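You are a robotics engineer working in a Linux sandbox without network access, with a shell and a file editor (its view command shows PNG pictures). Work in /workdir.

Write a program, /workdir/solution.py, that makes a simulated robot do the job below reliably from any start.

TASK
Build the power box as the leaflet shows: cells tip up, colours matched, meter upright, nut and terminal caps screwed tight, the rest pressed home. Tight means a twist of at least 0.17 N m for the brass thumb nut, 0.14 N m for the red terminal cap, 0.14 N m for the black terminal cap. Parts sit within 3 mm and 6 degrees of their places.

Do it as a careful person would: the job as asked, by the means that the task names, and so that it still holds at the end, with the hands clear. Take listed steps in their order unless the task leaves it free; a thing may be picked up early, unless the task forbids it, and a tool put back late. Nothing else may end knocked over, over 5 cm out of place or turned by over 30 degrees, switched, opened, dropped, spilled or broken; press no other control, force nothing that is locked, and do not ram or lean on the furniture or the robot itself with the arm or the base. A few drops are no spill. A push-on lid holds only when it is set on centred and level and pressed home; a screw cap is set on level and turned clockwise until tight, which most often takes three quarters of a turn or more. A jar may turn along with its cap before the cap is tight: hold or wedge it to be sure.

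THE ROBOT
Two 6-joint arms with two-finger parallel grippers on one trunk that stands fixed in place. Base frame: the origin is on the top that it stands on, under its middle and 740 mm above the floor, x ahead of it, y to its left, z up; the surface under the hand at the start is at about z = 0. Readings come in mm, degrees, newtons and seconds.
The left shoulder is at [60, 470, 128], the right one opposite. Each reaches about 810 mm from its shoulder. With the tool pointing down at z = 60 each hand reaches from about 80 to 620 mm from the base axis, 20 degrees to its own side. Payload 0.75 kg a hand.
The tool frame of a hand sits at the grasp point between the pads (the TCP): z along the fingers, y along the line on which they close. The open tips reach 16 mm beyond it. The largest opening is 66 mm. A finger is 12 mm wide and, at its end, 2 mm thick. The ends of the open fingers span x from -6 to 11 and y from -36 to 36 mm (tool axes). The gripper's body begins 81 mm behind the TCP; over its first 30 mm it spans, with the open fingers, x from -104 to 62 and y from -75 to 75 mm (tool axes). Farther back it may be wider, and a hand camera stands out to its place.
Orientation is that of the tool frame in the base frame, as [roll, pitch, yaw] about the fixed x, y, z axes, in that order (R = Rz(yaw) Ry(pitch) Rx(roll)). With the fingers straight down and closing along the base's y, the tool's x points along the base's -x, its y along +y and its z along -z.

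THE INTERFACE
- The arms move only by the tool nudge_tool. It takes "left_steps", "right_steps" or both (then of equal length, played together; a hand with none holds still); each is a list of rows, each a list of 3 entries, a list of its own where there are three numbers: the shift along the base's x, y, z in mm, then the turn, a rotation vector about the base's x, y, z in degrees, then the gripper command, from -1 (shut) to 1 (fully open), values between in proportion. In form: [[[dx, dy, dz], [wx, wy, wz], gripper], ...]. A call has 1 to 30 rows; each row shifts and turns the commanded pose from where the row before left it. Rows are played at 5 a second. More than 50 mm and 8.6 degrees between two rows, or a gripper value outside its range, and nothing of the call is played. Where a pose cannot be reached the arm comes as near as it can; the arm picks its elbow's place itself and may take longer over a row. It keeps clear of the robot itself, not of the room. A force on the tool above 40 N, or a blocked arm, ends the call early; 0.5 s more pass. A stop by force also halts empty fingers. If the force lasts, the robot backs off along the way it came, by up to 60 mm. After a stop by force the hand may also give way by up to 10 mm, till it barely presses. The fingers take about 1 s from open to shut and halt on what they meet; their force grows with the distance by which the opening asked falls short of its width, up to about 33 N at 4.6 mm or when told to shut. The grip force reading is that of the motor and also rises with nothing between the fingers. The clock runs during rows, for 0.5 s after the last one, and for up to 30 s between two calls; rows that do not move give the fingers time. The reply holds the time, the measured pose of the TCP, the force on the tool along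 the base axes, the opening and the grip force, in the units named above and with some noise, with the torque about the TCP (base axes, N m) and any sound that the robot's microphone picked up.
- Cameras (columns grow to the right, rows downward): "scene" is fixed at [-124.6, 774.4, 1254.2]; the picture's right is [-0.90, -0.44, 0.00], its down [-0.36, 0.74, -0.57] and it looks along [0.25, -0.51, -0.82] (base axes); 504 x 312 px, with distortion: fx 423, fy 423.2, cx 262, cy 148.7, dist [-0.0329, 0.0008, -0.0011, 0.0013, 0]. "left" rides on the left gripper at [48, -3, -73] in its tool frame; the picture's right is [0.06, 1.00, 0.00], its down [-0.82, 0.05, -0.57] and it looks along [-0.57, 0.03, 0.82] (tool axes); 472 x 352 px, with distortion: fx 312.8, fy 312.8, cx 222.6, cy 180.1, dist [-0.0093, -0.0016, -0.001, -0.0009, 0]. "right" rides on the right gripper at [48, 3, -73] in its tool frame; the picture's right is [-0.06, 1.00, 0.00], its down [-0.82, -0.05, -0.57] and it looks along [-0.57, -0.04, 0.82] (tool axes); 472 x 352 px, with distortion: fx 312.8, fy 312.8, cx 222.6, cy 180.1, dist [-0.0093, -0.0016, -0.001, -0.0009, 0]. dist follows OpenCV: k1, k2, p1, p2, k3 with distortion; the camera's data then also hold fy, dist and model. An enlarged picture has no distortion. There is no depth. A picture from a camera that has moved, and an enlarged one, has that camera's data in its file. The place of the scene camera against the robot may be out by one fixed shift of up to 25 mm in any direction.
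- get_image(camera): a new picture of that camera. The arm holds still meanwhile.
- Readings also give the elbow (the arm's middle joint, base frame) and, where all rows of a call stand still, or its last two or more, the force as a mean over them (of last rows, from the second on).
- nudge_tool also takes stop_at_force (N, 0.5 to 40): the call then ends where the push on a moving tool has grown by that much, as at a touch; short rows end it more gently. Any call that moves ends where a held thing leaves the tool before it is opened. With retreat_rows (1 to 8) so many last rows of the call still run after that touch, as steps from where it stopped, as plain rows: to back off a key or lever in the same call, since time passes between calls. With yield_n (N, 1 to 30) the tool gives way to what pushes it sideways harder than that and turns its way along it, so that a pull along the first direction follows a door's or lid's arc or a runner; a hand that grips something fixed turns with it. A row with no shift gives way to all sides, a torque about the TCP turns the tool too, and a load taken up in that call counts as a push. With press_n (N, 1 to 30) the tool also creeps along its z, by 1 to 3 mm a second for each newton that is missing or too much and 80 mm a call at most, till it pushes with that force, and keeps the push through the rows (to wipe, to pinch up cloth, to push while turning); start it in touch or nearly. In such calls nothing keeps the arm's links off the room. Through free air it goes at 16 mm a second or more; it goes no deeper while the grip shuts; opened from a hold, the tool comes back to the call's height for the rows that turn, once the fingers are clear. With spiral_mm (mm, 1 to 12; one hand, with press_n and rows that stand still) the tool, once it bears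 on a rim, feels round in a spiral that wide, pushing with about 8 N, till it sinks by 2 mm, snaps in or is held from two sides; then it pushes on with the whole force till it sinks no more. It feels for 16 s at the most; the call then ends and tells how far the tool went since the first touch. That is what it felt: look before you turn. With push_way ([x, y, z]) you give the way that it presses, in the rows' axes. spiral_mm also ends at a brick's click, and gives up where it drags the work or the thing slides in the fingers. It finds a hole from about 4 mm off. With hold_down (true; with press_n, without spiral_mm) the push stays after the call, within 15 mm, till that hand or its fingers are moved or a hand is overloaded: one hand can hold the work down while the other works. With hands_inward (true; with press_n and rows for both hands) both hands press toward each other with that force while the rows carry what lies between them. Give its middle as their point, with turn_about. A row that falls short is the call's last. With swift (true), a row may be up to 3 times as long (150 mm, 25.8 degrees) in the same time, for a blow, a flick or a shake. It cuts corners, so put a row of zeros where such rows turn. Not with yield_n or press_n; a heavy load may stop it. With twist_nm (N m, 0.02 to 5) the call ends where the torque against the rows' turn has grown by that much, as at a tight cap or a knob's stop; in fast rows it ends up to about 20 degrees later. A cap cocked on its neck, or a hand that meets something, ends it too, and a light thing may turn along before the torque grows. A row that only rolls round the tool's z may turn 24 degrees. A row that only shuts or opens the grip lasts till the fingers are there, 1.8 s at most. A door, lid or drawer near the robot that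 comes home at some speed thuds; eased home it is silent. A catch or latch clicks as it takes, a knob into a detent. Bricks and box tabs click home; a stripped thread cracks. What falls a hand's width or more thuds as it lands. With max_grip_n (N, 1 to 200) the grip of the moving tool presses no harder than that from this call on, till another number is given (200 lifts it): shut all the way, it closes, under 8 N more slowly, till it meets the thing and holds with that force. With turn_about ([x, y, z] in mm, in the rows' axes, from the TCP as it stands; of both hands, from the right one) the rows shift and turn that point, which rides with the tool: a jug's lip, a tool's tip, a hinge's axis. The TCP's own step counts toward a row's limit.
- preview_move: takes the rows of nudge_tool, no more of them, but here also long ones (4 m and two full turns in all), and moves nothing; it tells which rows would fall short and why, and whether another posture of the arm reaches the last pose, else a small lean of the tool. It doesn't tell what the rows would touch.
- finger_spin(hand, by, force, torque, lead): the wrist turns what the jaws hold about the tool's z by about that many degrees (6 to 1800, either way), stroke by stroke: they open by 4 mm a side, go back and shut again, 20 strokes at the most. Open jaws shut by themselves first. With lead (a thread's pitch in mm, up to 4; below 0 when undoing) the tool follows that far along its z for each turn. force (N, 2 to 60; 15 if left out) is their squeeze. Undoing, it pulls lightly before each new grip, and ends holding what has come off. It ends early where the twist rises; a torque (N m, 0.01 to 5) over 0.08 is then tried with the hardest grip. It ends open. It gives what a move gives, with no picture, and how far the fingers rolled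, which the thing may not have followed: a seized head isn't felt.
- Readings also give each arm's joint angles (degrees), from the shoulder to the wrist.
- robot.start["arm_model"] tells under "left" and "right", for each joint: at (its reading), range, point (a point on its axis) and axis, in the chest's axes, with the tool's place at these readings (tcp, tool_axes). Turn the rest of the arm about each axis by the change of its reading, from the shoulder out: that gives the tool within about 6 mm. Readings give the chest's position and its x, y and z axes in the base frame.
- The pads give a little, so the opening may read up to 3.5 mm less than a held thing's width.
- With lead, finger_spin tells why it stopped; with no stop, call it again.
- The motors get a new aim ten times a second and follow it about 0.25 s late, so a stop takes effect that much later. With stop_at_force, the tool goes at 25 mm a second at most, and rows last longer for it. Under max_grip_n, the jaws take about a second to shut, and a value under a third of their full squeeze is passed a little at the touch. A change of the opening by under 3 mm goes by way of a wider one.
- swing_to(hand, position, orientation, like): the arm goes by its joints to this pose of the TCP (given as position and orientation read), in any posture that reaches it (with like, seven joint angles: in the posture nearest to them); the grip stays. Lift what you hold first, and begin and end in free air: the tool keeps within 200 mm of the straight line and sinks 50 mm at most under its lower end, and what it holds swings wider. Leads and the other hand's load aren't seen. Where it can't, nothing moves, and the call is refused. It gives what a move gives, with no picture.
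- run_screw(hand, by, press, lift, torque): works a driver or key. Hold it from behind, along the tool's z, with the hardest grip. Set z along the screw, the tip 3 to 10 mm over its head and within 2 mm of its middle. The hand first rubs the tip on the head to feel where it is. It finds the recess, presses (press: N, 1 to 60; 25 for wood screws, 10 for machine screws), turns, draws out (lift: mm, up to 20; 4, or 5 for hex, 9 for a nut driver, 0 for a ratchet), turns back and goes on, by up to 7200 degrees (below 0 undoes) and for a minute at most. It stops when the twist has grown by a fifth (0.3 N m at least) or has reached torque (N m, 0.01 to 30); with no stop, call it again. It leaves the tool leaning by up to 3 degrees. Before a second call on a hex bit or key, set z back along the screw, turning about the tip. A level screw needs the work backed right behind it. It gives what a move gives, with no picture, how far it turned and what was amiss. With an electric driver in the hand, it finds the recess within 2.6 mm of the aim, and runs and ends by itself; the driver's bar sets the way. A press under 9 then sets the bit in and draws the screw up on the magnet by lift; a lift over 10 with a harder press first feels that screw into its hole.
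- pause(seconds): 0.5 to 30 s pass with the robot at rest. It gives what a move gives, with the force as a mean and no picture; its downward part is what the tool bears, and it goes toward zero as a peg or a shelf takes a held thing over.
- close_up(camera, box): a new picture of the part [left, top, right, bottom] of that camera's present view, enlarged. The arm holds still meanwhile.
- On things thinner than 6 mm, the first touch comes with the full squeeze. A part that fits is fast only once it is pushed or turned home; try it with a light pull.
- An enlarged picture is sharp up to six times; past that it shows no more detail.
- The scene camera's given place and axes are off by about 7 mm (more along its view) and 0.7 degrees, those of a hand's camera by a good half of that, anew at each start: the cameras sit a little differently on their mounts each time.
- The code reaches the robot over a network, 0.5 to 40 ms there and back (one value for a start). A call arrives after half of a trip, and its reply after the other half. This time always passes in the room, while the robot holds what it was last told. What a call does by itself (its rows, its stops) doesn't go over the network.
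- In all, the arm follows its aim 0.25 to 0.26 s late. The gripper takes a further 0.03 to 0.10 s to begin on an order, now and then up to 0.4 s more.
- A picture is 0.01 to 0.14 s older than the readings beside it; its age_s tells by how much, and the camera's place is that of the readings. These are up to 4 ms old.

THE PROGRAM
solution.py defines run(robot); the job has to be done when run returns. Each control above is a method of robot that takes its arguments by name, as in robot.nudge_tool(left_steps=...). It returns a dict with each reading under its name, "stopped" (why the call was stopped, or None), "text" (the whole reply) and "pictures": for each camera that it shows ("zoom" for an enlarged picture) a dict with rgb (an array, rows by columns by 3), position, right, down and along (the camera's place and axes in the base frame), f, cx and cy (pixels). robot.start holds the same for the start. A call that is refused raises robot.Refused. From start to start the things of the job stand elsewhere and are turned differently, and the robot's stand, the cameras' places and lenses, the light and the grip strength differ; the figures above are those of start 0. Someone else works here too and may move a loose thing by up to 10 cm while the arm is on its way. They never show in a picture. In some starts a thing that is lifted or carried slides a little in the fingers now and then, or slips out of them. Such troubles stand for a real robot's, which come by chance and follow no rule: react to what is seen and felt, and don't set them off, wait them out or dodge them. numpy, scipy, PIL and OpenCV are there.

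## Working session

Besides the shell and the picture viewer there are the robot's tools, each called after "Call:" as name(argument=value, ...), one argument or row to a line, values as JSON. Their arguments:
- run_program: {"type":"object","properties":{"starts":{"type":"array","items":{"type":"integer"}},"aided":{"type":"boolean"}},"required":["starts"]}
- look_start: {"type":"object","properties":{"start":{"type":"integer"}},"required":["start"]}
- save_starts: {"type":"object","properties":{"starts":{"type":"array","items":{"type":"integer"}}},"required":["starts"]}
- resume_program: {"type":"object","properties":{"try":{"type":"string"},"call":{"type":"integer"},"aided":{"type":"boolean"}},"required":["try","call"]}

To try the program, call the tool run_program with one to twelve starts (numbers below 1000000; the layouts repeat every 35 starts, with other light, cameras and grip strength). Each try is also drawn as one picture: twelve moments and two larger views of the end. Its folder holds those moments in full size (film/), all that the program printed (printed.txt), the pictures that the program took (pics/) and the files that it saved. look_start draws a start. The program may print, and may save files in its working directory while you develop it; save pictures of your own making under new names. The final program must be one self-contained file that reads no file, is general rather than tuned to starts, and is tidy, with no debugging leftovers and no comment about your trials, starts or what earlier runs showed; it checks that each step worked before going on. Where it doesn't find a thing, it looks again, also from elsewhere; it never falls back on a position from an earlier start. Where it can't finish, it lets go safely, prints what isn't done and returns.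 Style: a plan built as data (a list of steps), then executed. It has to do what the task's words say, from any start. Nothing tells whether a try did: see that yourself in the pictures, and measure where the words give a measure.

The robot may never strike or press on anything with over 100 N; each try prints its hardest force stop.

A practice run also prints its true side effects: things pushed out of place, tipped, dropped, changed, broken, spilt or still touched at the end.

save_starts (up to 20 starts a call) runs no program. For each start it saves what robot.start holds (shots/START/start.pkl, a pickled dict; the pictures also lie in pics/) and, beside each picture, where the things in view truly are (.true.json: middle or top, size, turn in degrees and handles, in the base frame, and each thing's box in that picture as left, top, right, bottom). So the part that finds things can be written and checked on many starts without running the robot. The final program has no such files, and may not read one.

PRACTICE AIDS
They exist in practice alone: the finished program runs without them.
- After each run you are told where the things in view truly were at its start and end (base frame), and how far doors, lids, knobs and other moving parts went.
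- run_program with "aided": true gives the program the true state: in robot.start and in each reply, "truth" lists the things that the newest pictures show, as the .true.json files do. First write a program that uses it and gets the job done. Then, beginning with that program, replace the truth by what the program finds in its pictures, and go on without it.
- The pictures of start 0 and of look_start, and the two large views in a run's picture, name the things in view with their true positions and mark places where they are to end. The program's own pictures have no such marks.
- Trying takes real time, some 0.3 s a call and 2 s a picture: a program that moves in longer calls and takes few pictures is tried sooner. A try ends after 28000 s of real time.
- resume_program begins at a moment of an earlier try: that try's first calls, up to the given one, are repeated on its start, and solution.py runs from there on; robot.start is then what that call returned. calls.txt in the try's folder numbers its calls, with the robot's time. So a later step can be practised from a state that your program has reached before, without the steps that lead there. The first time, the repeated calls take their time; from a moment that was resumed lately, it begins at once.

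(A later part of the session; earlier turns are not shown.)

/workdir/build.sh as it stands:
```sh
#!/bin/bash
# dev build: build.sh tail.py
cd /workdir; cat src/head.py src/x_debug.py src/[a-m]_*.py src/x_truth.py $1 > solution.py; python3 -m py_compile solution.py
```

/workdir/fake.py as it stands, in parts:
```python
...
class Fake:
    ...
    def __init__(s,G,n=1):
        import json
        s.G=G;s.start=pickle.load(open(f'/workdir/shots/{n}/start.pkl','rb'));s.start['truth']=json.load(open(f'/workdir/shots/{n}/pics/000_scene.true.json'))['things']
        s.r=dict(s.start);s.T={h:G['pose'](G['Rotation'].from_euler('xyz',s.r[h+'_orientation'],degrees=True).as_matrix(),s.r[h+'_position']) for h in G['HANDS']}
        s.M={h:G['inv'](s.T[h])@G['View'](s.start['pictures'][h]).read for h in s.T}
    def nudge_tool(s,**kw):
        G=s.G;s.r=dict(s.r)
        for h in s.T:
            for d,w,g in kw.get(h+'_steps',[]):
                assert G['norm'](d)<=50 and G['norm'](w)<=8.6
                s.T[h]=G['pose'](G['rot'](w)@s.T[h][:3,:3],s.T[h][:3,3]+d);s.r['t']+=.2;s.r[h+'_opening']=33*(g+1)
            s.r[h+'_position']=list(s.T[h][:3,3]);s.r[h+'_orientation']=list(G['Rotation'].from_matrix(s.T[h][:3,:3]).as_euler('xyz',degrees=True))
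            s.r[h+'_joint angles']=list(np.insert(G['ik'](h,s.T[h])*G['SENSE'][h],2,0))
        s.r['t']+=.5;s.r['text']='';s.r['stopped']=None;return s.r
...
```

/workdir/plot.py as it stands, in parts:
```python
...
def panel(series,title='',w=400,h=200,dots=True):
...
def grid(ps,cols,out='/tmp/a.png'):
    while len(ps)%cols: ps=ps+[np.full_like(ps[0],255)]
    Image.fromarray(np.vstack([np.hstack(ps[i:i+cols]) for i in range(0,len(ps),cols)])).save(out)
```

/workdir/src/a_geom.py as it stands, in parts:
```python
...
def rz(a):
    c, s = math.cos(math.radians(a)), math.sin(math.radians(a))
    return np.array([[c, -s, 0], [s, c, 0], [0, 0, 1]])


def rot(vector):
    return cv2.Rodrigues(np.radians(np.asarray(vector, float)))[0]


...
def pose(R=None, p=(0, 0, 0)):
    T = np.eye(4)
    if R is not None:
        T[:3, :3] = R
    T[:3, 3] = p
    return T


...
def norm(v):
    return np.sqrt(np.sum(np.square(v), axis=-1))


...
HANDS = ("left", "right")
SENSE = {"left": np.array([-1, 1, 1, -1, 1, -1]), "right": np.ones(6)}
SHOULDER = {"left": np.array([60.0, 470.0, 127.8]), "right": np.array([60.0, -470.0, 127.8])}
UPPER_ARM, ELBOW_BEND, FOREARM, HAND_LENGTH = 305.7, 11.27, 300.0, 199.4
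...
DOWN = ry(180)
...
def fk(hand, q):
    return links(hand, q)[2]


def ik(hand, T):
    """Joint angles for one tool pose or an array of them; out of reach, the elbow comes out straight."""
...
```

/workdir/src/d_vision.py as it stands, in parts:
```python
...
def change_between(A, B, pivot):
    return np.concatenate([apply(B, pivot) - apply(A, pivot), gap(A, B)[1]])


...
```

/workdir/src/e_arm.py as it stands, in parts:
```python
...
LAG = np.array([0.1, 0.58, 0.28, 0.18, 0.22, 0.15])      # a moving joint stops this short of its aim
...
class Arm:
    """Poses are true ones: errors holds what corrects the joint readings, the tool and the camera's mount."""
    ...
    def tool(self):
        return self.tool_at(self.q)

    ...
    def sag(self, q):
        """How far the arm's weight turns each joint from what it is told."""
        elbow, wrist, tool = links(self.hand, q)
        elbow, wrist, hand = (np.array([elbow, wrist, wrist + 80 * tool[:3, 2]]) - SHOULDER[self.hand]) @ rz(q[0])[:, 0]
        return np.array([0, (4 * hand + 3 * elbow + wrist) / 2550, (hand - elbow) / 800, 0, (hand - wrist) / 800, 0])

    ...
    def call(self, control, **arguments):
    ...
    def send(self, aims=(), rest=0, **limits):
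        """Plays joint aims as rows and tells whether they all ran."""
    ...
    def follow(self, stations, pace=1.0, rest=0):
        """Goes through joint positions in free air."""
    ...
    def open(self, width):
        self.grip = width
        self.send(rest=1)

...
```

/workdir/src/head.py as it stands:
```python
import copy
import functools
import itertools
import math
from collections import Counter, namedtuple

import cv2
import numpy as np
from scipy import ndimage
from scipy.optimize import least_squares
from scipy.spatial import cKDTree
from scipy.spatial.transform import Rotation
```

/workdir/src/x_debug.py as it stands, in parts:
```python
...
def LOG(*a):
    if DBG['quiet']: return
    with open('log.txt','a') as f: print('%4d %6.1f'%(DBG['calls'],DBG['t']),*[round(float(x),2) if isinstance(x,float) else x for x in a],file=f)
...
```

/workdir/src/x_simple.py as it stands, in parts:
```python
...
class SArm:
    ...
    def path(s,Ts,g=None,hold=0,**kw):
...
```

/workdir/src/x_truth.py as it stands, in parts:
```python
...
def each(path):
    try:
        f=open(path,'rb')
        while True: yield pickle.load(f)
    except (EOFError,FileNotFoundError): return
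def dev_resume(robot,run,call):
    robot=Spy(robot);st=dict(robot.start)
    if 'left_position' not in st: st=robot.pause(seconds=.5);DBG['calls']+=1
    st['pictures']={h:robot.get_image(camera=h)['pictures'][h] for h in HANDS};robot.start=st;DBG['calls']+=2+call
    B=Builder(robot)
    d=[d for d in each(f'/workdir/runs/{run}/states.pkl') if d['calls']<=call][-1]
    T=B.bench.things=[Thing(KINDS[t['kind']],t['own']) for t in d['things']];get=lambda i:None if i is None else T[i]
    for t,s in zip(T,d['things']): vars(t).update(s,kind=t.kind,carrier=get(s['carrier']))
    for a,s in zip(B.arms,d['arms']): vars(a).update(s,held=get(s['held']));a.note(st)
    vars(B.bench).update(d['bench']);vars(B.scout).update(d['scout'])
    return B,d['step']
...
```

```bash
cd /workdir && cat > fric.py <<'E'
exec(open('/workdir/dev.py').read())
def rp(r,h): return pose(Rotation.from_euler('xyz',r[h+'_orientation'],degrees=True).as_matrix(),r[h+'_position'])
def jac(h,q,back=0):
    T=fk(h,q);P=np.array([0,0,-back])
    return np.column_stack([change_between(T,fk(h,q+.01*w),P)*100*np.r_[[57.296/1000]*3,1,1,1] for w in np.eye(6)])
def load(run):
    st=pickle.load(open(f'runs/{run}/start.pkl','rb'));C={h:rp(st,h) for h in HANDS};out=[]
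    for d in each(f'runs/{run}/trace.pkl'):
        h=d['hand'];r=d['reply'];path=[]
        for s,w,g in d['args'].get(h+'_steps',[]): C[h]=pose(rot(w)@C[h][:3,:3],C[h][:3,3]+s);path.append(ik(h,C[h]))
        d['cmd']=ik(h,C[h]);d['path']=np.array(path);d['W']=np.r_[r[h+'_force'],r[h+'_torque']];d['qr']=np.delete(r[h+'_joint angles'],2)*SENSE[h];out.append(d)
    return out
S22=[1,3,4,5,9,10]
E
cat > /tmp/a.py <<'E'
exec(open('/workdir/fric.py').read())
D=load('022_start3')
print(D[5]['reply']['text'])
for p,d in list(zip(D,D[1:]))[1:32]:
    print('%-5s'%d['tag'],len(d['path']),'dq',d['q']-p['q'],'cmd-q',d['cmd']-d['q'],'tau',-jac(d['hand'],d['q'],HAND_LENGTH).T@d['W'])
print(D[5]['q'],D[5]['qr'])
E
./py /tmp/a.py; cat plot.py | head -30
```

```text
t: 13.5
left_position: [368.5, 2.5, 196.1]
left_orientation: [-156.4, 0.9, -146.6]
left_force: [0.9, -0.6, 4.3]
left_torque: [0.25, 0.24, 0.0]
left_opening: 66.1
left_grasp_force: 0.2
left_joint angles: [56.9, 24.9, 0.0, 64.4, -1.0, 67.2, 90.3]
left_elbow: [157.9, 319.1, 374.9]
right_position: [377.3, -419.9, 287.0]
right_orientation: [-173.5, 15.1, -88.1]
right_force: [6.9, 1.0, 4.4]
right_torque: [-0.12, 0.19, 0.01]
right_opening: 66.1
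right_grasp_force: 0.1
right_joint angles: [-0.4, -11.3, 0.0, 92.7, 15.2, 92.4, -90.1]
right_elbow: [60.0, -470.0, 433.9]
left joints allow a turn about the tool's z of: [260.0, -80.0]
chest position: [-0.0, 0.0, 127.9]
chest axes: [[1.0, 0.0, 0.0], [0.0, 1.0, 0.0], [0.0, 0.0, 1.0]]
go    17 dq [-56.64  36.62 -29.66 -14.37 -23.86  -0.03] cmd-q [ 0.24 -0.08  0.56 -0.63 -1.07  0.27] tau [ 0.23  1.68 -1.37  0.14 -0.12  0.02]
go    1 dq [ 0.   -0.04  0.1  -0.   -0.15  0.  ] cmd-q [ 0.23 -0.04  0.47 -0.63 -0.92  0.27] tau [ 0.06  2.19 -0.89  0.11 -0.22  0.04]
up    3 dq [ 0.72 -2.36 -1.92 -0.26 -0.44  1.41] cmd-q [ 0.45 -1.56  0.03 -0.87 -0.66  0.68] tau [ 0.28 -3.74 -1.33 -0.1  -0.15 -0.  ]
down  5 dq [-0.62  1.78  3.26  0.49 -0.82 -1.75] cmd-q [ 0.23  0.61 -0.22 -1.11  0.05  0.78] tau [-0.2   1.48  0.95  0.06 -0.34  0.02]
rest  2 dq [-0.01  0.02  0.03  0.   -0.05 -0.01] cmd-q [ 0.23  0.59 -0.25 -1.11  0.09  0.79] tau [-0.63  1.44  0.99  0.1  -0.35  0.04]
small 1 dq [-0.02 -0.61  1.51  0.34  0.22 -0.9 ] cmd-q [ 0.28 -1.36  0.43 -0.72 -0.26  0.46] tau [-0.44 -3.49  1.08  0.13  0.35  0.02]
small 1 dq [-0.17 -0.47  0.93 -0.06  0.24 -0.41] cmd-q [ 0.12 -0.85 -0.5  -1.18  0.33  0.57] tau [-0.71 -3.57  0.41 -0.11  0.33 -0.06]
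small 1 dq [-0.11  0.03  0.41  1.2   0.32 -0.89] cmd-q [ 0.11 -1.2   0.03 -0.7  -0.36  0.36] tau [-0.16 -3.43  1.    0.06 -0.37 -0.  ]
up    3 dq [ 0.16 -0.89 -2.92 -0.99 -0.75  1.33] cmd-q [ 0.54 -1.4  -0.51 -1.23 -0.22  0.99] tau [ 0.16 -3.81 -1.64 -0.09 -0.36 -0.05]
down  3 dq [ 0.46  1.76 -0.07 -1.02  0.09  0.45] cmd-q [ 0.62  0.56 -0.11 -1.28 -0.05  1.13] tau [ 0.02  1.55  1.05 -0.11 -0.38 -0.07]
small 1 dq [ 0.02 -1.16 -0.13  0.65  0.81 -0.59] cmd-q [ 0.54 -1.54 -0.29 -0.92 -0.05  0.6 ] tau [ 0.02 -3.07 -1.33  0.11  0.3   0.02]
small 1 dq [-0.01 -1.   -0.25  1.52  0.1  -0.44] cmd-q [ 0.41 -1.65 -0.17 -0.97 -0.15  0.8 ] tau [ 0.06 -3.23 -1.58  0.11  0.26  0.03]
small 1 dq [-0.2   0.01  0.2   1.92  0.2  -0.76] cmd-q [ 0.21 -1.17  0.53 -1.   -0.24  0.76] tau [-0.15 -2.45  1.05  0.14 -0.12  0.05]
up    3 dq [-0.   -0.05 -0.88 -3.34 -0.03 -2.12] cmd-q [ 0.3  -1.07  0.15 -1.27 -0.69  0.67] tau [ 0.43 -1.81 -1.26 -0.13 -0.19 -0.06]
down  4 dq [ 0.03  1.97  1.37  0.12 -1.06  4.74] cmd-q [ 0.58  0.64 -0.3  -1.19  0.    0.9 ] tau [ 0.17  1.65  1.06 -0.   -0.31  0.  ]
small 1 dq [-0.05 -1.12  0.49  1.15  0.03 -0.11] cmd-q [ 0.33 -1.08 -0.21 -1.04 -0.08  0.87] tau [-0.68 -3.41  0.68  0.11 -0.12 -0.  ]
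small 1 dq [-0.06 -0.08 -0.6   0.31 -0.71 -0.25] cmd-q [ 0.07 -0.65 -0.97 -0.69 -0.07  0.25] tau [ 0.17 -2.16 -1.65  0.12 -0.11  0.06]
small 3 dq [-0.18 -2.75 -0.31  0.36 -0.2  -0.69] cmd-q [ 0.09 -1.41  0.48 -0.83 -0.48  0.63] tau [ 0.09 -3.34  0.72 -0.02 -0.33 -0.02]
up    4 dq [-0.69  3.5  -0.2  -2.91  1.04  2.48] cmd-q [ 0.17  0.41 -0.15 -1.   -0.2   0.99] tau [-0.27  1.67  0.12 -0.06 -0.09  0.01]
down  8 dq [ 0.42  1.43 -0.07  1.11  0.65 -1.73] cmd-q [ 0.56  0.39 -0.13 -0.93 -0.18  0.44] tau [0.24 2.05 0.2  0.02 0.02 0.01]
small 3 dq [-0.09  0.1   0.01  0.14 -0.41 -0.1 ] cmd-q [ 0.09 -0.33 -0.17 -0.85 -0.32  0.69] tau [-0.15 -0.04  0.28  0.05 -0.31  0.  ]
small 3 dq [-0.07 -1.25 -0.22  0.45  0.28 -0.35] cmd-q [ 0.07 -1.51 -0.2  -0.75 -0.32  0.35] tau [-0.22 -3.06 -1.37  0.08  0.34  0.03]
small 1 dq [-0.11 -0.04 -0.04  0.19  0.08 -0.22] cmd-q [ 0.11 -1.09 -0.38 -0.7  -0.12  0.42] tau [ 0.13 -2.62 -1.42  0.11  0.36  0.  ]
up    2 dq [-0.92 -1.47  0.43 -1.87 -1.3  -1.79] cmd-q [ 0.19 -1.39  0.28 -1.16 -0.27  0.95] tau [-0.51 -3.41  0.81 -0.12 -0.38 -0.05]
down  3 dq [ 1.67  2.51 -0.09  0.13  1.29  2.09] cmd-q [ 0.34  0.14 -0.3  -0.67 -0.15  0.84] tau [-0.08  1.76 -1.29  0.12  0.29  0.06]
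rest  2 dq [ 0.01  0.05 -0.09 -0.01  0.05  0.01] cmd-q [ 0.33  0.09 -0.21 -0.66 -0.2   0.82] tau [-0.31  1.77 -1.05  0.12  0.29  0.07]
small 1 dq [-0.03 -1.71  0.12  2.28 -0.09  0.08] cmd-q [ 0.5  -1.29  0.06 -0.89  0.05  0.74] tau [-0.19 -3.32  0.43  0.09  0.04  0.04]
small 3 dq [-0.21 -0.06 -0.22  0.6   0.17  0.25] cmd-q [ 0.2  -1.11 -0.2  -1.03 -0.22  0.89] tau [-0.25 -2.38 -1.24  0.07  0.19  0.06]
small 3 dq [-0.03 -0.06 -0.16  0.5  -0.18  0.01] cmd-q [ 0.03 -0.28 -0.25 -0.4  -0.27  0.08] tau [-0.09 -0.04 -1.31  0.14  0.29  0.03]
up    3 dq [ 2.35 -1.73  0.43 -4.3   0.09  0.91] cmd-q [ 0.41 -1.56  0.64 -1.01 -0.22  0.82] tau [ 0.02 -3.8   0.24 -0.1   0.36 -0.01]
down  3 dq [-2.31  2.9  -0.06  1.32 -0.54 -0.73] cmd-q [ 0.22  0.49 -0.3  -0.78  0.03  0.77] tau [-0.2   1.78  0.78  0.12 -0.34  0.01]
[-56.92  24.88  64.33   1.03  67.2  -90.33] [-56.9  24.9  64.4   1.   67.2 -90.3]
import numpy as np,cv2
from PIL import Image
COL=[(0,0,0),(220,0,0),(0,140,0),(0,0,220),(200,120,0),(160,0,160),(0,150,150)]
def panel(series,title='',w=400,h=200,dots=True):
    im=np.full((h,w,3),255,np.uint8)
    series=[(np.arange(len(s)),np.asarray(s)) if not isinstance(s,tuple) else (np.asarray(s[0]),np.asarray(s[1])) for s in series]
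    X=np.concatenate([s[0] for s in series]);Y=np.concatenate([s[1] for s in series])
    x0,x1,y0,y1=X.min(),X.max()+1e-9,Y.min(),Y.max()+1e-9
    P=lambda x,y:np.c_[35+(x-x0)/(x1-x0)*(w-42),h-14-(y-y0)/(y1-y0)*(h-28)].astype(int)
    if y0<0<y1: a=P(np.array([x0,x1]),np.zeros(2));cv2.line(im,tuple(map(int,a[0])),tuple(map(int,a[1])),(200,200,200))
    for i,(x,y) in enumerate(series):
        p=P(x,y);cv2.polylines(im,[p.astype(np.int32)],False,COL[i%7],1,cv2.LINE_AA)
        if dots:
            for q in p: cv2.circle(im,(int(q[0]),int(q[1])),1,COL[i%7],-1)
    t=lambda s,x,y:cv2.putText(im,s,(x,y),0,.33,(0,0,0),1,cv2.LINE_AA)
    t(title,60,10);t('%.3g'%y1,0,16);t('%.3g'%y0,0,h-14);t('%.3g'%x0,30,h-2);t('%.3g'%x1,w-35,h-2)
    return im
def grid(ps,cols,out='/tmp/a.png'):
    while len(ps)%cols: ps=ps+[np.full_like(ps[0],255)]
    Image.fromarray(np.vstack([np.hstack(ps[i:i+cols]) for i in range(0,len(ps),cols)])).save(out)
```

```bash
cd /workdir && sed -i 's/C={h:rp(st,h) for h in HANDS}/C={h:pose(DOWN,np.array(st[h+"_position"])+off) for h in HANDS}/; s/def load(run):/def load(run,off=0):/' fric.py && cat > /tmp/a.py <<'E'
exec(open('/workdir/fric.py').read())
ps=[]
for s in S22:
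    D=load(f'022_start{s}');h=D[5]['hand'];st=pickle.load(open(f'runs/022_start{s}/start.pkl','rb'))
    print(s,h,st[h+'_orientation'])
    for k in (0,3):
        E=D[4+k*76:2+(k+1)*76]
        e=np.array([d['cmd']-d['q'] for d in E]);t=np.array([-jac(h,d['q'],HAND_LENGTH).T@d['W'] for d in E])
        print('  mean',e.mean(0),'range',np.percentile(e,90,0)-np.percentile(e,10,0),'tau',np.percentile(t,10,0)[1:3],np.percentile(t,90,0)[1:3])
        if s in(1,3): ps+=[panel([(t[i:i+1,j],e[i:i+1,j]) for i in range(len(e))],f's{s} k{k} j{j+1}',w=250,h=190) for j in range(6)]
grid(ps,6)
E
./py /tmp/a.py
```

```text
1 left [179.2, -0.4, 179.7]
  mean [-0.02 -0.91  1.2   0.15 -2.18 -0.36] range [0.33 1.95 1.26 0.47 0.96 0.72] tau [-3.59 -1.42] [1.84 1.11]
  mean [-0.07  0.29  0.24  0.04 -1.45 -0.24] range [0.48 1.27 0.9  0.51 0.62 0.64] tau [-2.21 -1.66] [1.07 1.21]
3 left [179.3, -0.6, 179.7]
  mean [ 0.03 -1.31  0.97 -0.12 -1.4  -0.16] range [0.46 1.96 0.69 0.52 0.69 0.54] tau [-3.61 -1.49] [1.78 1.  ]
  mean [ 0.04 -0.27  0.56  0.01 -1.18 -0.26] range [0.53 1.25 0.76 0.43 0.54 0.53] tau [-2.09 -1.52] [1.   1.16]
4 left [179.1, -0.4, 179.6]
  mean [-0.02 -1.05  0.72  0.12 -1.45 -0.29] range [0.49 2.14 0.85 0.61 0.66 0.63] tau [-3.79 -1.79] [1.71 1.17]
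  mean [-0.1   0.11  0.71  0.15 -1.6  -0.35] range [0.64 1.32 1.02 0.46 0.63 0.64] tau [-2.14 -1.8 ] [1.05 1.37]
5 left [179.1, -0.4, 179.7]
  mean [-0.09 -0.94  1.41  0.2  -2.21 -0.48] range [0.38 1.77 1.29 0.67 0.96 0.72] tau [-3.51 -1.43] [1.8  1.08]
  mean [ 0.02 -0.09  0.66  0.12 -1.51 -0.24] range [0.46 1.28 0.9  0.54 0.49 0.58] tau [-2.04 -1.62] [0.96 1.26]
9 left [179.2, -0.5, 179.7]
  mean [ 0.06 -1.05  0.55 -0.09 -1.23 -0.15] range [0.41 1.88 1.06 0.58 0.54 0.57] tau [-3.7  -1.75] [1.79 1.28]
  mean [-0.09 -0.4   0.53  0.11 -1.35 -0.42] range [0.5  1.19 0.92 0.54 0.55 0.61] tau [-2.2  -1.94] [1.01 1.52]
10 left [-179.9, -0.9, 180.0]
  mean [ 0.01 -1.16  0.47  0.05 -1.   -0.07] range [0.45 1.83 0.9  0.64 0.56 0.73] tau [-3.38 -1.64] [1.79 1.15]
  mean [ 0.12 -0.36  0.35 -0.02 -0.93 -0.02] range [0.58 1.2  1.09 0.67 0.5  0.73] tau [-2.14 -1.62] [1.17 1.31]
```

View /tmp/a.png

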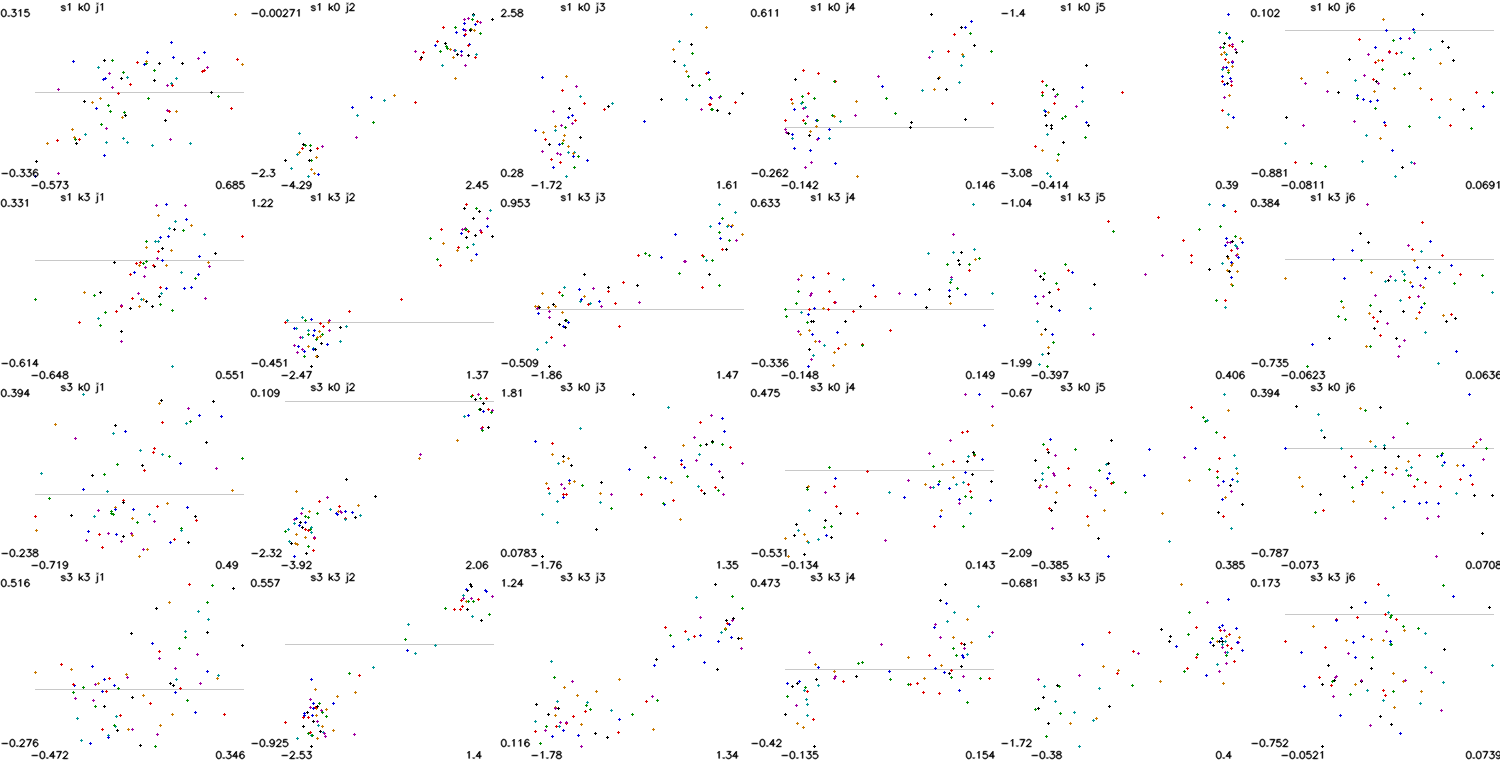

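```bash
cd /workdir && cat > /tmp/a.py <<'E'
exec(open('/workdir/fric.py').read())
A={s:load(f'022_start{s}') for s in S22}
ps=[]
for k in range(4):
    X=[];Y=[];Z=[];CC=[]
    for s in S22:
        D=A[s];h=D[5]['hand'];i0,i1=5+k*76,2+(k+1)*76;E=D[i0:i1];P=D[i0-1:i1-1]
        e=np.array([d['cmd']-d['q'] for d in E]);t=np.array([-jac(h,d['q'],HAND_LENGTH).T@d['W'] for d in E])
        last=np.array([d['path'][-1]-(d['path'][-2] if len(d['path'])>1 else p['cmd']) for d,p in zip(E,P)])
        X.append(t-t.mean(0));Y.append(e-e.mean(0));Z.append(np.clip(last,-1.5,1.5));CC+=[(h,d['q']) for d in E]
    X,Y,Z=map(np.vstack,(X,Y,Z))
    B=np.linalg.lstsq(X,Y,rcond=None)[0];r=Y-X@B
    print('block',k,'std',Y.std(0),'res',r.std(0));print((B*X.std(0)[:,None]).T)
    XZ=np.c_[X,Z];B2=np.linalg.lstsq(XZ,Y,rcond=None)[0];print(' with last step',(Y-XZ@B2).std(0),np.diag(B2[6:]))
    if k in(0,3):
        print(np.corrcoef(r.T));print('autocorr',np.array([np.corrcoef(r[1:,j],r[:-1,j])[0,1] for j in range(6)]))
        ps+=[panel([r[:146,j]],f'k{k} j{j+1}',w=700,h=120) for j in range(6)]
grid(ps,2)
E
./py /tmp/a.py
```

```text
block 0 std [0.16 0.75 0.42 0.23 0.29 0.25] res [0.14 0.2  0.32 0.16 0.26 0.21]
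[[ 0.05 -0.    0.01 -0.06  0.03  0.01]
 [-0.01  0.72  0.05 -0.01 -0.03  0.  ]
 [ 0.02 -0.13  0.26  0.03  0.04  0.  ]
 [-0.01 -0.    0.01  0.15 -0.01  0.01]
 [-0.02  0.06  0.04 -0.04  0.12  0.01]
 [-0.    0.    0.   -0.18  0.01  0.11]]
 with last step [0.12 0.19 0.31 0.15 0.24 0.19] [0.21 0.07 0.07 0.05 0.2  0.22]
[[ 1.    0.02 -0.   -0.45  0.01  0.36]
 [ 0.02  1.   -0.81 -0.01  0.69 -0.01]
 [-0.   -0.81  1.    0.03 -0.87 -0.01]
 [-0.45 -0.01  0.03  1.   -0.09 -0.59]
 [ 0.01  0.69 -0.87 -0.09  1.    0.07]
 [ 0.36 -0.01 -0.01 -0.59  0.07  1.  ]]
autocorr [ 0.04  0.28  0.36  0.04  0.25 -0.02]
block 1 std [0.17 0.69 0.45 0.24 0.3  0.25] res [0.14 0.19 0.29 0.15 0.24 0.19]
[[ 0.03  0.01 -0.02 -0.08  0.01  0.02]
 [-0.02  0.67  0.01 -0.01 -0.03  0.01]
 [ 0.01 -0.12  0.32  0.03  0.02 -0.01]
 [ 0.02 -0.    0.02  0.17 -0.02 -0.  ]
 [-0.    0.05  0.01 -0.04  0.15  0.01]
 [-0.02 -0.01 -0.02 -0.17 -0.01  0.1 ]]
 with last step [0.13 0.18 0.28 0.15 0.22 0.17] [ 0.13  0.05 -0.01  0.12  0.2   0.22]
block 2 std [0.16 0.63 0.4  0.19 0.25 0.21] res [0.14 0.18 0.23 0.13 0.2  0.18]
[[ 0.05  0.01 -0.02 -0.03  0.03  0.  ]
 [-0.01  0.59  0.03 -0.02 -0.03  0.01]
 [ 0.01 -0.08  0.32  0.04  0.01 -0.03]
 [-0.   -0.    0.03  0.12 -0.01  0.  ]
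 [-0.01  0.03  0.03 -0.04  0.16  0.02]
 [ 0.01 -0.01 -0.   -0.07  0.02  0.06]]
 with last step [0.13 0.17 0.22 0.12 0.18 0.17] [ 0.22  0.07 -0.01  0.13  0.15  0.19]
block 3 std [0.21 0.51 0.36 0.2  0.21 0.25] res [0.18 0.14 0.16 0.15 0.16 0.23]
[[ 0.09 -0.01 -0.   -0.04 -0.01  0.02]
 [-0.    0.48  0.02  0.   -0.02  0.  ]
 [-0.   -0.05  0.34 -0.    0.    0.  ]
 [-0.02  0.01  0.01  0.13  0.   -0.  ]
 [ 0.01  0.01  0.01  0.    0.15 -0.01]
 [ 0.03 -0.01 -0.02 -0.06 -0.01  0.06]]
 with last step [0.16 0.14 0.15 0.14 0.15 0.21] [0.17 0.06 0.07 0.14 0.13 0.23]
[[ 1.    0.07  0.05 -0.61 -0.11  0.61]
 [ 0.07  1.   -0.61 -0.07  0.42  0.06]
 [ 0.05 -0.61  1.   -0.03 -0.77  0.03]
 [-0.61 -0.07 -0.03  1.    0.04 -0.6 ]
 [-0.11  0.42 -0.77  0.04  1.   -0.11]
 [ 0.61  0.06  0.03 -0.6  -0.11  1.  ]]
autocorr [ 0.08  0.18  0.2  -0.04  0.14  0.07]
```

```bash
cd /workdir && cat > /tmp/a.py <<'E'
exec(open('/workdir/fric.py').read())
A={s:load(f'022_start{s}') for s in S22}
K=np.array([150,150,200,35,100,20.])
R=[];ps=[]
for k in range(4):
    for s in S22:
        D=A[s];h=D[5]['hand'];i0,i1=5+k*76,2+(k+1)*76;E=D[i0:i1];P=D[i0-1:i1-1]
        e=np.array([d['cmd']-d['q'] for d in E]);t=np.array([-jac(h,d['q'],HAND_LENGTH).T@d['W'] for d in E])
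        r=e-np.degrees(t/K)*[0,1,1,1,1,0];r-=r.mean(0)
        for d,p,x in zip(E,P,r):
            F=np.kron(np.eye(2),rz(d['q'][0]).T)
            d['res']=F@change_between(fk(h,d['q']),fk(h,d['q']+x),np.zeros(3));d['step']=F@change_between(fk(h,p['cmd']),fk(h,d['cmd']),np.zeros(3))
            d['perr']=F@change_between(fk(h,p['q']+e.mean(0)),fk(h,p['cmd']),np.zeros(3));d['k']=k;d['pres']=p.get('res',np.zeros(6));d['dq']=d['q']-p['q'];d['e']=d['cmd']-d['q']-e.mean(0);R.append(d)
for tag in('up','down','rest','small'):
    x=np.array([d['res'] for d in R if d['tag']==tag]);print(tag,x.mean(0),x.std(0),'diff',np.std([d['res']-d['pres'] for d in R if d['tag']==tag],0))
S=[d for d in R if d['tag']=='small' and len(d['path'])==1]
sc=lambda x,y,t:panel([(np.array([a]),np.array([b])) for a,b in zip(x,y)],t,w=250,h=190)
for j in range(6): ps.append(sc([d['step'][j] for d in S],[d['res'][j] for d in S],f'res v step {j}'))
for j in range(6): ps.append(sc([d['perr'][j] for d in S],[d['res'][j] for d in S],f'res v prev err {j}'))
S=[d for d in S if d['k']<2]
for j in range(6): ps.append(sc([np.clip(d['dq'][j]+d['e'][j],-3,3) for d in S],[np.clip(d['dq'][j],-2,2) for d in S],f'dq v ask {j+1}'))
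grid(ps,6)
E
./py /tmp/a.py
```

```text
up [-0.08 -0.33 -1.23 -0.    0.09 -0.  ] [0.6  1.44 1.76 0.14 0.23 0.23] diff [0.79 2.03 2.54 0.2  0.35 0.31]
down [ 0.26 -0.08  1.26  0.01 -0.13  0.02] [0.56 1.28 1.23 0.14 0.18 0.23] diff [0.66 1.79 2.09 0.2  0.3  0.39]
rest [ 0.19 -0.1   1.24  0.01 -0.13  0.04] [0.68 1.12 1.29 0.14 0.19 0.21] diff [0.26 0.3  1.38 0.08 0.21 0.04]
small [-0.06  0.13 -0.15 -0.    0.03 -0.01] [0.6  1.09 1.45 0.14 0.22 0.19] diff [0.61 1.5  1.97 0.2  0.3  0.28]
```

View /tmp/a.png

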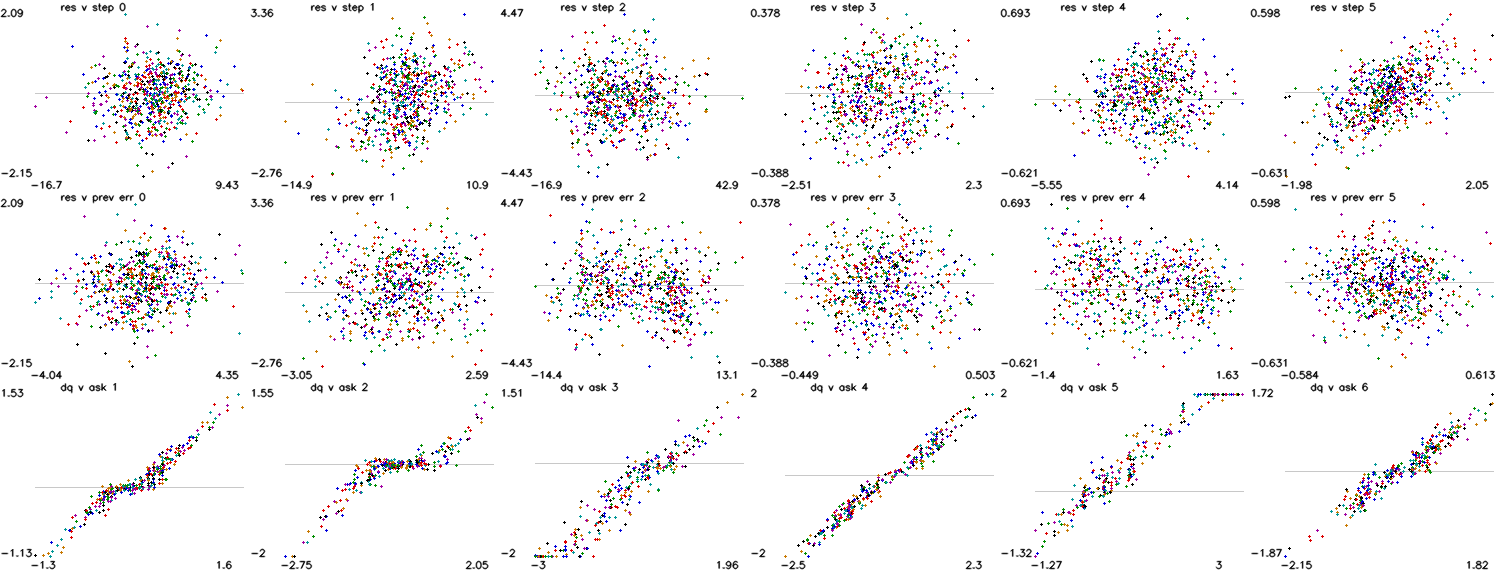

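```bash
cd /workdir && cat > /tmp/a.py <<'E'
exec(open('/workdir/fric.py').read())
A={s:load(f'022_start{s}') for s in S22}
K=np.array([150,150,200,35,100,20.])
fr=np.linspace(.1,2.2,1500);PX=np.zeros((3,len(fr)));fq=np.linspace(.5,12,1500);PQ=np.zeros((6,len(fq)));n=0
rows=[]
for k in range(4):
    for s in S22:
        D=A[s];h=D[5]['hand'];i0,i1=5+k*76,2+(k+1)*76;E=D[i0:i1];P=D[i0-1:i1-1]
        e=np.array([d['cmd']-d['q'] for d in E]);t=np.array([-jac(h,d['q'],HAND_LENGTH).T@d['W'] for d in E]);dq=np.array([d['q']-p['q'] for d,p in zip(E,P)])
        r=e-np.degrees(t/K)*[0,1,1,1,1,0];r-=r.mean(0)
        c=np.array([fk(h,d['cmd'])[:3,3] for d in E]);x=np.array([change_between(fk(h,d['q']),fk(h,d['q']+x),np.zeros(3))[:3] for d,x in zip(E,r)]);cq=np.array([d['cmd'] for d in E])
        for j in range(3): PX[j]+=np.abs(np.exp(2j*np.pi*np.outer(fr,c[:,j]))@x[:,j])**2/np.sum(x[:,j]**2)/24
        for j in range(6): PQ[j]+=np.abs(np.exp(2j*np.pi*np.outer(fq,cq[:,j]))@r[:,j])**2/np.sum(r[:,j]**2)/24
        half=np.array([(e[dq[:,j]>.3,j].mean()-e[dq[:,j]<-.3,j].mean())/2 for j in range(6)])
        sc=np.array([np.r_[e[dq[:,j]>.3,j]-e[dq[:,j]>.3,j].mean(),e[dq[:,j]<-.3,j]-e[dq[:,j]<-.3,j].mean()].std() for j in range(6)])
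        tp=np.array([t[dq[:,j]>.3,j].mean() for j in range(6)]);tn=np.array([t[dq[:,j]<-.3,j].mean() for j in range(6)])
        rows.append(np.r_[E[0]['q'][1:3],half,sc,tp,tn])
    m=np.mean(rows[-6:],0);print(k,m[:2],'lag',m[2:8],'+-',np.std(rows[-6:],0)[2:8],'\n   scatter',m[8:14],'tau',m[14:20],m[20:])
grid([panel([(fr,p)],'xyz'[j],dots=False,h=130) for j,p in enumerate(PX)]+[panel([(fq,p)],f'q{j+1}',dots=False,h=130) for j,p in enumerate(PQ)],3)
E
./py /tmp/a.py
```

```text
0 [25.08 63.52] lag [0.13 0.88 0.25 0.19 0.11 0.18] +- [0.02 0.03 0.13 0.03 0.11 0.03] 
   scatter [0.08 0.18 0.36 0.16 0.27 0.18] tau [ 0.1   1.66  0.92  0.09  0.16 -0.  ] [-0.12 -3.44 -1.26 -0.09 -0.22  0.  ]
1 [18.75 71.87] lag [0.15 0.83 0.37 0.18 0.18 0.19] +- [0.02 0.03 0.07 0.05 0.07 0.04] 
   scatter [0.09 0.15 0.3  0.16 0.24 0.16] tau [0.11 1.59 0.99 0.09 0.24 0.01] [-0.14 -3.15 -1.38 -0.1  -0.22 -0.01]
2 [ 7.52 87.04] lag [0.14 0.7  0.37 0.15 0.18 0.15] +- [0.03 0.03 0.05 0.04 0.04 0.03] 
   scatter [0.11 0.15 0.23 0.14 0.2  0.16] tau [0.11 1.38 1.13 0.1  0.24 0.01] [-0.09 -2.67 -1.49 -0.1  -0.25 -0.01]
3 [-11.44 109.46] lag [0.15 0.54 0.37 0.15 0.16 0.14] +- [0.03 0.01 0.04 0.04 0.03 0.04] 
   scatter [0.14 0.13 0.16 0.13 0.15 0.2 ] tau [0.12 0.97 1.22 0.09 0.25 0.01] [-0.13 -1.92 -1.57 -0.09 -0.25 -0.01]
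```

View /tmp/a.png

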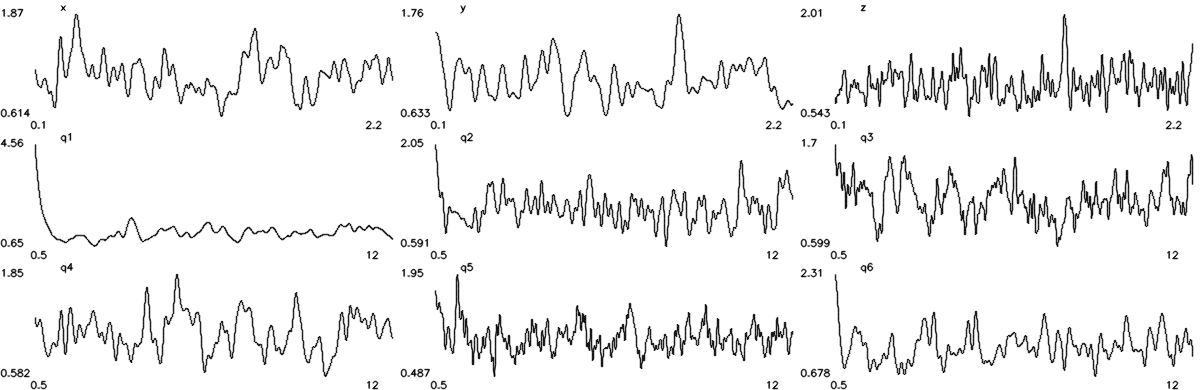

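```bash
cd /workdir
cat > /tmp/tail.py <<'E'
def run(robot):
    a=Arm(robot,'left');a.anchor=lambda before:None
    q=ik('left',pose(DOWN,SHOULDER['left']*[1,1,0]+[450,0,240]));a.follow([q]);a.send(rest=2)
    def test(name,row,n=1):
        X=[]
        for i in range(14):
            s=(-1)**i;a.call('nudge_tool',left_steps=[[[s*x for x in row[:3]],[s*x for x in row[3:]],1]]*n);X.append(np.r_[a.tool[:3,3],a.q])
        X=np.array(X)[2:];LOG('R',name,np.sqrt((X[::2].var(0)+X[1::2].var(0))/2))
    for z in (.02,.2,.5,1,2,4,8,20): test(f'z{z}',[0,0,z,0,0,0])
    test('z.4x10',[0,0,.4,0,0,0],10);test('z1.5x10',[0,0,1.5,0,0,0],10)
    test('pitch.2',[0,0,0,0,.2,0]);test('pitch2',[0,0,0,0,2,0]);test('roll8',[0,0,0,0,0,8])
E
./build.sh /tmp/tail.py
```

```text
(no output)
```

Call:
run_program(
  starts=[3],
  aided=true,
)

```text
start 3: the program ran to its end; ended at 184 s after 184 calls; force stops 0; side effects: none; picture: runs/023_start3/film.png
truly, at the start (base frame, mm): power box base middle [347.0, 4.0, 53.0], turned 87.0 degrees; battery cell middle [48.0, 105.0, 33.0], turned 110.0 degrees; battery cell middle [246.0, 30.0, 33.0], turned -178.0 degrees; battery cell middle [193.0, 133.0, 33.0], turned 162.0 degrees; battery cell middle [70.0, 173.0, 33.0], turned -2.0 degrees; contact plate middle [186.0, -151.0, 14.0], turned -104.0 degrees; brass thumb nut middle [189.0, -2.0, 8.0], turned 25.0 degrees; red fuse middle [290.0, 397.0, 17.0], turned -66.0 degrees; blue fuse middle [237.0, 95.0, 17.0], turned 77.0 degrees; yellow fuse middle [398.0, 238.0, 17.0], turned -6.0 degrees; relay middle [322.0, 232.0, 24.0], turned -33.0 degrees; relay middle [473.0, 346.0, 18.0], turned 62.0 degrees; finned charger middle [130.0, 91.0, 8.0],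 turned -3.0 degrees; power box hood middle [490.0, -238.0, 68.0], turned 173.0 degrees; volt meter middle [91.0, -210.0, 13.0], turned 160.0 degrees; charging outlet middle [242.0, -263.0, 13.0], turned -124.0 degrees
truly, at the end (base frame, mm): power box base middle [347.0, 4.0, 53.0], turned 87.0 degrees; battery cell middle [48.0, 105.0, 33.0], turned 110.0 degrees; battery cell middle [271.0, 265.0, 38.0], turned 32.0 degrees; battery cell middle [246.0, 30.0, 33.0], turned -178.0 degrees; battery cell middle [193.0, 133.0, 33.0], turned 162.0 degrees; battery cell middle [70.0, 173.0, 33.0], turned -2.0 degrees; battery cell middle [204.0, 323.0, 38.0], turned -28.0 degrees; contact plate middle [186.0, -151.0, 14.0], turned -104.0 degrees; brass thumb nut middle [189.0, -2.0, 8.0], turned 25.0 degrees; red fuse middle [290.0, 397.0, 17.0], turned -66.0 degrees; blue fuse middle [237.0, 95.0, 17.0], turned 77.0 degrees; yellow fuse middle [398.0, 238.0, 17.0], turned -6.0 degrees; relay middle [322.0, 232.0, 24.0], turned -33.0 degrees; relay middle [473.0, 346.0, 18.0], turned 62.0 degrees; finned charger middle [130.0, 91.0, 8.0], turned -3.0 degrees; power box hood middle [490.0, -238.0, 68.0], turned 173.0 degrees
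```

```bash
cd /workdir && grep " R " runs/023_start3/log.txt
```

```text
  16   13.7 R z0.02 [0.09 0.16 0.29 0.02 0.03 0.1  0.   0.07 0.02]
  30   23.7 R z0.2 [0.11 0.08 0.15 0.01 0.03 0.04 0.   0.07 0.01]
  44   33.6 R z0.5 [0.07 0.12 0.35 0.01 0.01 0.07 0.05 0.07 0.01]
  58   43.6 R z1 [0.15 0.1  0.06 0.01 0.02 0.03 0.   0.05 0.01]
  72   53.6 R z2 [0.18 0.08 0.17 0.01 0.01 0.04 0.   0.04 0.01]
  86   63.5 R z4 [0.16 0.08 0.67 0.01 0.03 0.13 0.   0.1  0.05]
 100   73.5 R z8 [0.14 0.1  0.69 0.01 0.04 0.15 0.   0.1  0.02]
 114   83.5 R z20 [0.42 0.07 1.06 0.01 0.08 0.25 0.   0.12 0.01]
 128  118.6 R z.4x10 [0.35 0.11 1.17 0.01 0.13 0.12 0.   0.09 0.01]
 142  153.8 R z1.5x10 [0.16 0.09 0.98 0.01 0.04 0.18 0.   0.1  0.01]
 156  163.7 R pitch.2 [0.1  0.   0.09 0.   0.04 0.05 0.   0.04 0.  ]
 170  173.7 R pitch2 [0.31 0.21 0.5  0.02 0.09 0.15 0.05 0.15 0.04]
 184  183.8 R roll8 [0.18 0.14 0.21 0.02 0.07 0.11 0.06 0.12 0.08]
```

```bash
cd /workdir && cp runs/022_start3/start.pkl runs/023_start3/ && cat > /tmp/a.py <<'E'
exec(open('/workdir/fric.py').read())
D=load('023_start3')
for a,b in ((100,114),(114,128)):
  for d in D[a:b:2]+D[a+1:b:2]:
    print(d['call'],'cmd-q',(d['cmd']-d['q'])[[1,2,4]],'tau',(-jac(d['hand'],d['q'],HAND_LENGTH).T@d['W'])[[1,2,4]],d['reply']['left_position'],d['reply']['left_orientation'][1])
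A={s:load(f'022_start{s}') for s in S22}
for k in (0,3):
    X=[];Y=[]
    for s in S22:
        D=A[s];h=D[5]['hand'];i0,i1=5+k*76,2+(k+1)*76;E=D[i0:i1];P=D[i0-1:i1-1]
        e=np.array([d['cmd']-d['q'] for d in E]);e-=e.mean(0)
        for d,p,x in zip(E,P,e):
            if d['tag']=='small':
                st=d['cmd']-p['cmd'];X.append(np.r_[np.tanh((d['q']-p['q'])/.1),st/norm(st),st]);Y.append(x)
    X,Y=np.array(X),np.array(Y);B=np.linalg.lstsq(X,Y,rcond=None)[0];print(k,Y.std(0),(Y-X@B).std(0));print((B*X.std(0)[:,None]).T)
E
./py /tmp/a.py
```

```text
101 cmd-q [-0.71  1.26 -1.36] tau [ 2.17 -0.76  0.27] [509.0, 469.7, 262.1] 0.4
103 cmd-q [-0.77  1.28 -1.42] tau [ 1.64 -0.94  0.29] [509.0, 470.1, 261.7] 0.3
105 cmd-q [-0.8   1.36 -1.57] tau [ 1.13 -1.13  0.25] [508.7, 470.2, 261.9] 0.2
107 cmd-q [-0.7   1.   -1.31] tau [ 0.87 -1.29  0.3 ] [508.6, 470.2, 260.8] 0.2
109 cmd-q [-0.75  0.75 -1.12] tau [ 0.66 -1.03  0.29] [508.8, 470.2, 259.2] 0.1
111 cmd-q [-0.75  1.12 -1.39] tau [ 0.48 -1.49  0.28] [508.7, 470.2, 261.1] 0.2
113 cmd-q [-0.96  1.73 -1.58] tau [ 1.69 -0.93  0.28] [509.9, 470.1, 262.5] 0.4
102 cmd-q [-1.75  2.27 -2.13] tau [-2.04  0.62 -0.31] [511.3, 469.8, 239.2] -0.4
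104 cmd-q [-1.77  2.16 -2.  ] tau [-2.1   0.79 -0.29] [511.5, 470.2, 238.5] -0.4
106 cmd-q [-1.68  2.07 -1.91] tau [-1.92  0.73 -0.29] [511.4, 470.0, 238.8] -0.3
108 cmd-q [-1.75  1.98 -1.94] tau [-2.37  0.81 -0.29] [511.2, 470.2, 237.7] -0.5
110 cmd-q [-1.71  1.72 -1.92] tau [-2.61  0.85 -0.27] [510.5, 470.1, 236.7] -0.7
112 cmd-q [-1.75  2.3  -2.06] tau [-1.58  0.92 -0.3 ] [511.6, 470.2, 239.4] -0.3
114 cmd-q [-1.91  1.99 -1.89] tau [-2.93  0.71 -0.26] [511.7, 470.0, 236.5] -0.6
115 cmd-q [-1.75  1.04 -1.31] tau [-2.91 -1.66  0.33] [510.9, 469.9, 236.9] -0.8
117 cmd-q [-1.71  1.25 -1.56] tau [-2.11 -1.3   0.32] [510.5, 470.2, 238.3] -0.8
119 cmd-q [-1.58  0.98 -1.31] tau [-1.61 -1.29  0.35] [510.4, 470.2, 237.9] -0.7
121 cmd-q [-1.55  1.04 -1.4 ] tau [-1.01 -1.08  0.35] [510.2, 470.3, 238.4] -0.7
123 cmd-q [-1.41  1.37 -1.56] tau [-1.44 -0.73  0.31] [510.2, 470.1, 241.2] -0.4
125 cmd-q [-1.34  1.05 -1.51] tau [-1.35 -1.43  0.32] [509.4, 470.2, 240.1] -0.6
127 cmd-q [-1.28  1.25 -1.57] tau [-0.82 -1.47  0.33] [509.6, 470.2, 241.6] -0.4
116 cmd-q [-1.88  2.07 -1.91] tau [-1.78  0.78 -0.35] [511.8, 470.0, 237.2] -0.5
118 cmd-q [-1.78  2.13 -2.06] tau [-2.82  0.51 -0.34] [511.2, 470.1, 238.3] -0.5
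120 cmd-q [-1.69  1.92 -1.94] tau [-2.46  0.66 -0.37] [510.9, 470.2, 237.9] -0.5
122 cmd-q [-1.61  1.81 -1.82] tau [-2.27  0.7  -0.36] [510.9, 470.2, 238.0] -0.4
124 cmd-q [-1.55  1.84 -1.8 ] tau [-1.87  0.86 -0.34] [510.9, 470.1, 238.6] -0.3
126 cmd-q [-1.46  1.97 -1.83] tau [-1.43  0.79 -0.33] [511.0, 469.9, 240.0] -0.1
128 cmd-q [-1.44  1.85 -1.92] tau [-1.53  0.93 -0.34] [510.3, 469.8, 239.5] -0.3
0 [0.15 0.53 0.38 0.21 0.28 0.23] [0.11 0.33 0.31 0.14 0.22 0.17]
[[ 0.06  0.01  0.01 -0.04  0.03 -0.03 -0.    0.02 -0.   -0.01 -0.01  0.02  0.05 -0.02 -0.01  0.03 -0.01 -0.01]
 [ 0.04  0.22  0.11  0.13 -0.03  0.13  0.05  0.   -0.05 -0.03  0.04 -0.06 -0.07  0.26  0.05 -0.04  0.03  0.  ]
 [ 0.01  0.06  0.02  0.04  0.07  0.   -0.04  0.08  0.33 -0.09  0.01  0.03  0.01 -0.13 -0.31  0.07 -0.23  0.  ]
 [ 0.06  0.01 -0.    0.09 -0.02  0.06  0.05 -0.   -0.01  0.07 -0.01 -0.04 -0.09  0.01  0.04  0.    0.03  0.01]
 [ 0.02 -0.03  0.03 -0.05 -0.08 -0.03  0.03 -0.06 -0.06  0.08  0.16  0.01 -0.03  0.1   0.16 -0.03  0.14  0.  ]
 [-0.04 -0.01 -0.03 -0.05  0.   -0.04 -0.02  0.    0.03 -0.05  0.    0.05  0.04 -0.02 -0.01  0.08  0.02  0.11]]
3 [0.18 0.34 0.28 0.18 0.18 0.23] [0.15 0.17 0.18 0.13 0.14 0.19]
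[[ 0.03  0.01 -0.    0.04  0.01 -0.04  0.02 -0.01  0.01 -0.07 -0.03  0.03  0.06  0.01 -0.01  0.02  0.03  0.01]
 [ 0.02  0.16  0.05  0.02  0.02 -0.03 -0.09  0.18 -0.02 -0.03  0.03  0.03  0.07 -0.05 -0.   -0.01 -0.02 -0.03]
 [ 0.02  0.01  0.07  0.03  0.03  0.01  0.07 -0.04  0.13  0.   -0.07 -0.06 -0.08  0.03  0.03 -0.04  0.03  0.05]
 [ 0.06 -0.   -0.    0.03 -0.01  0.02  0.01 -0.01 -0.03  0.12  0.01  0.02 -0.04  0.    0.03 -0.01 -0.01 -0.04]
 [-0.01 -0.01  0.04 -0.02  0.02  0.01  0.    0.02  0.06  0.02  0.1   0.    0.   -0.   -0.06 -0.01 -0.01 -0.02]
 [-0.09  0.01 -0.    0.02 -0.01  0.   -0.01  0.03  0.03 -0.08  0.01  0.09  0.05 -0.05 -0.02  0.    0.    0.02]]
```

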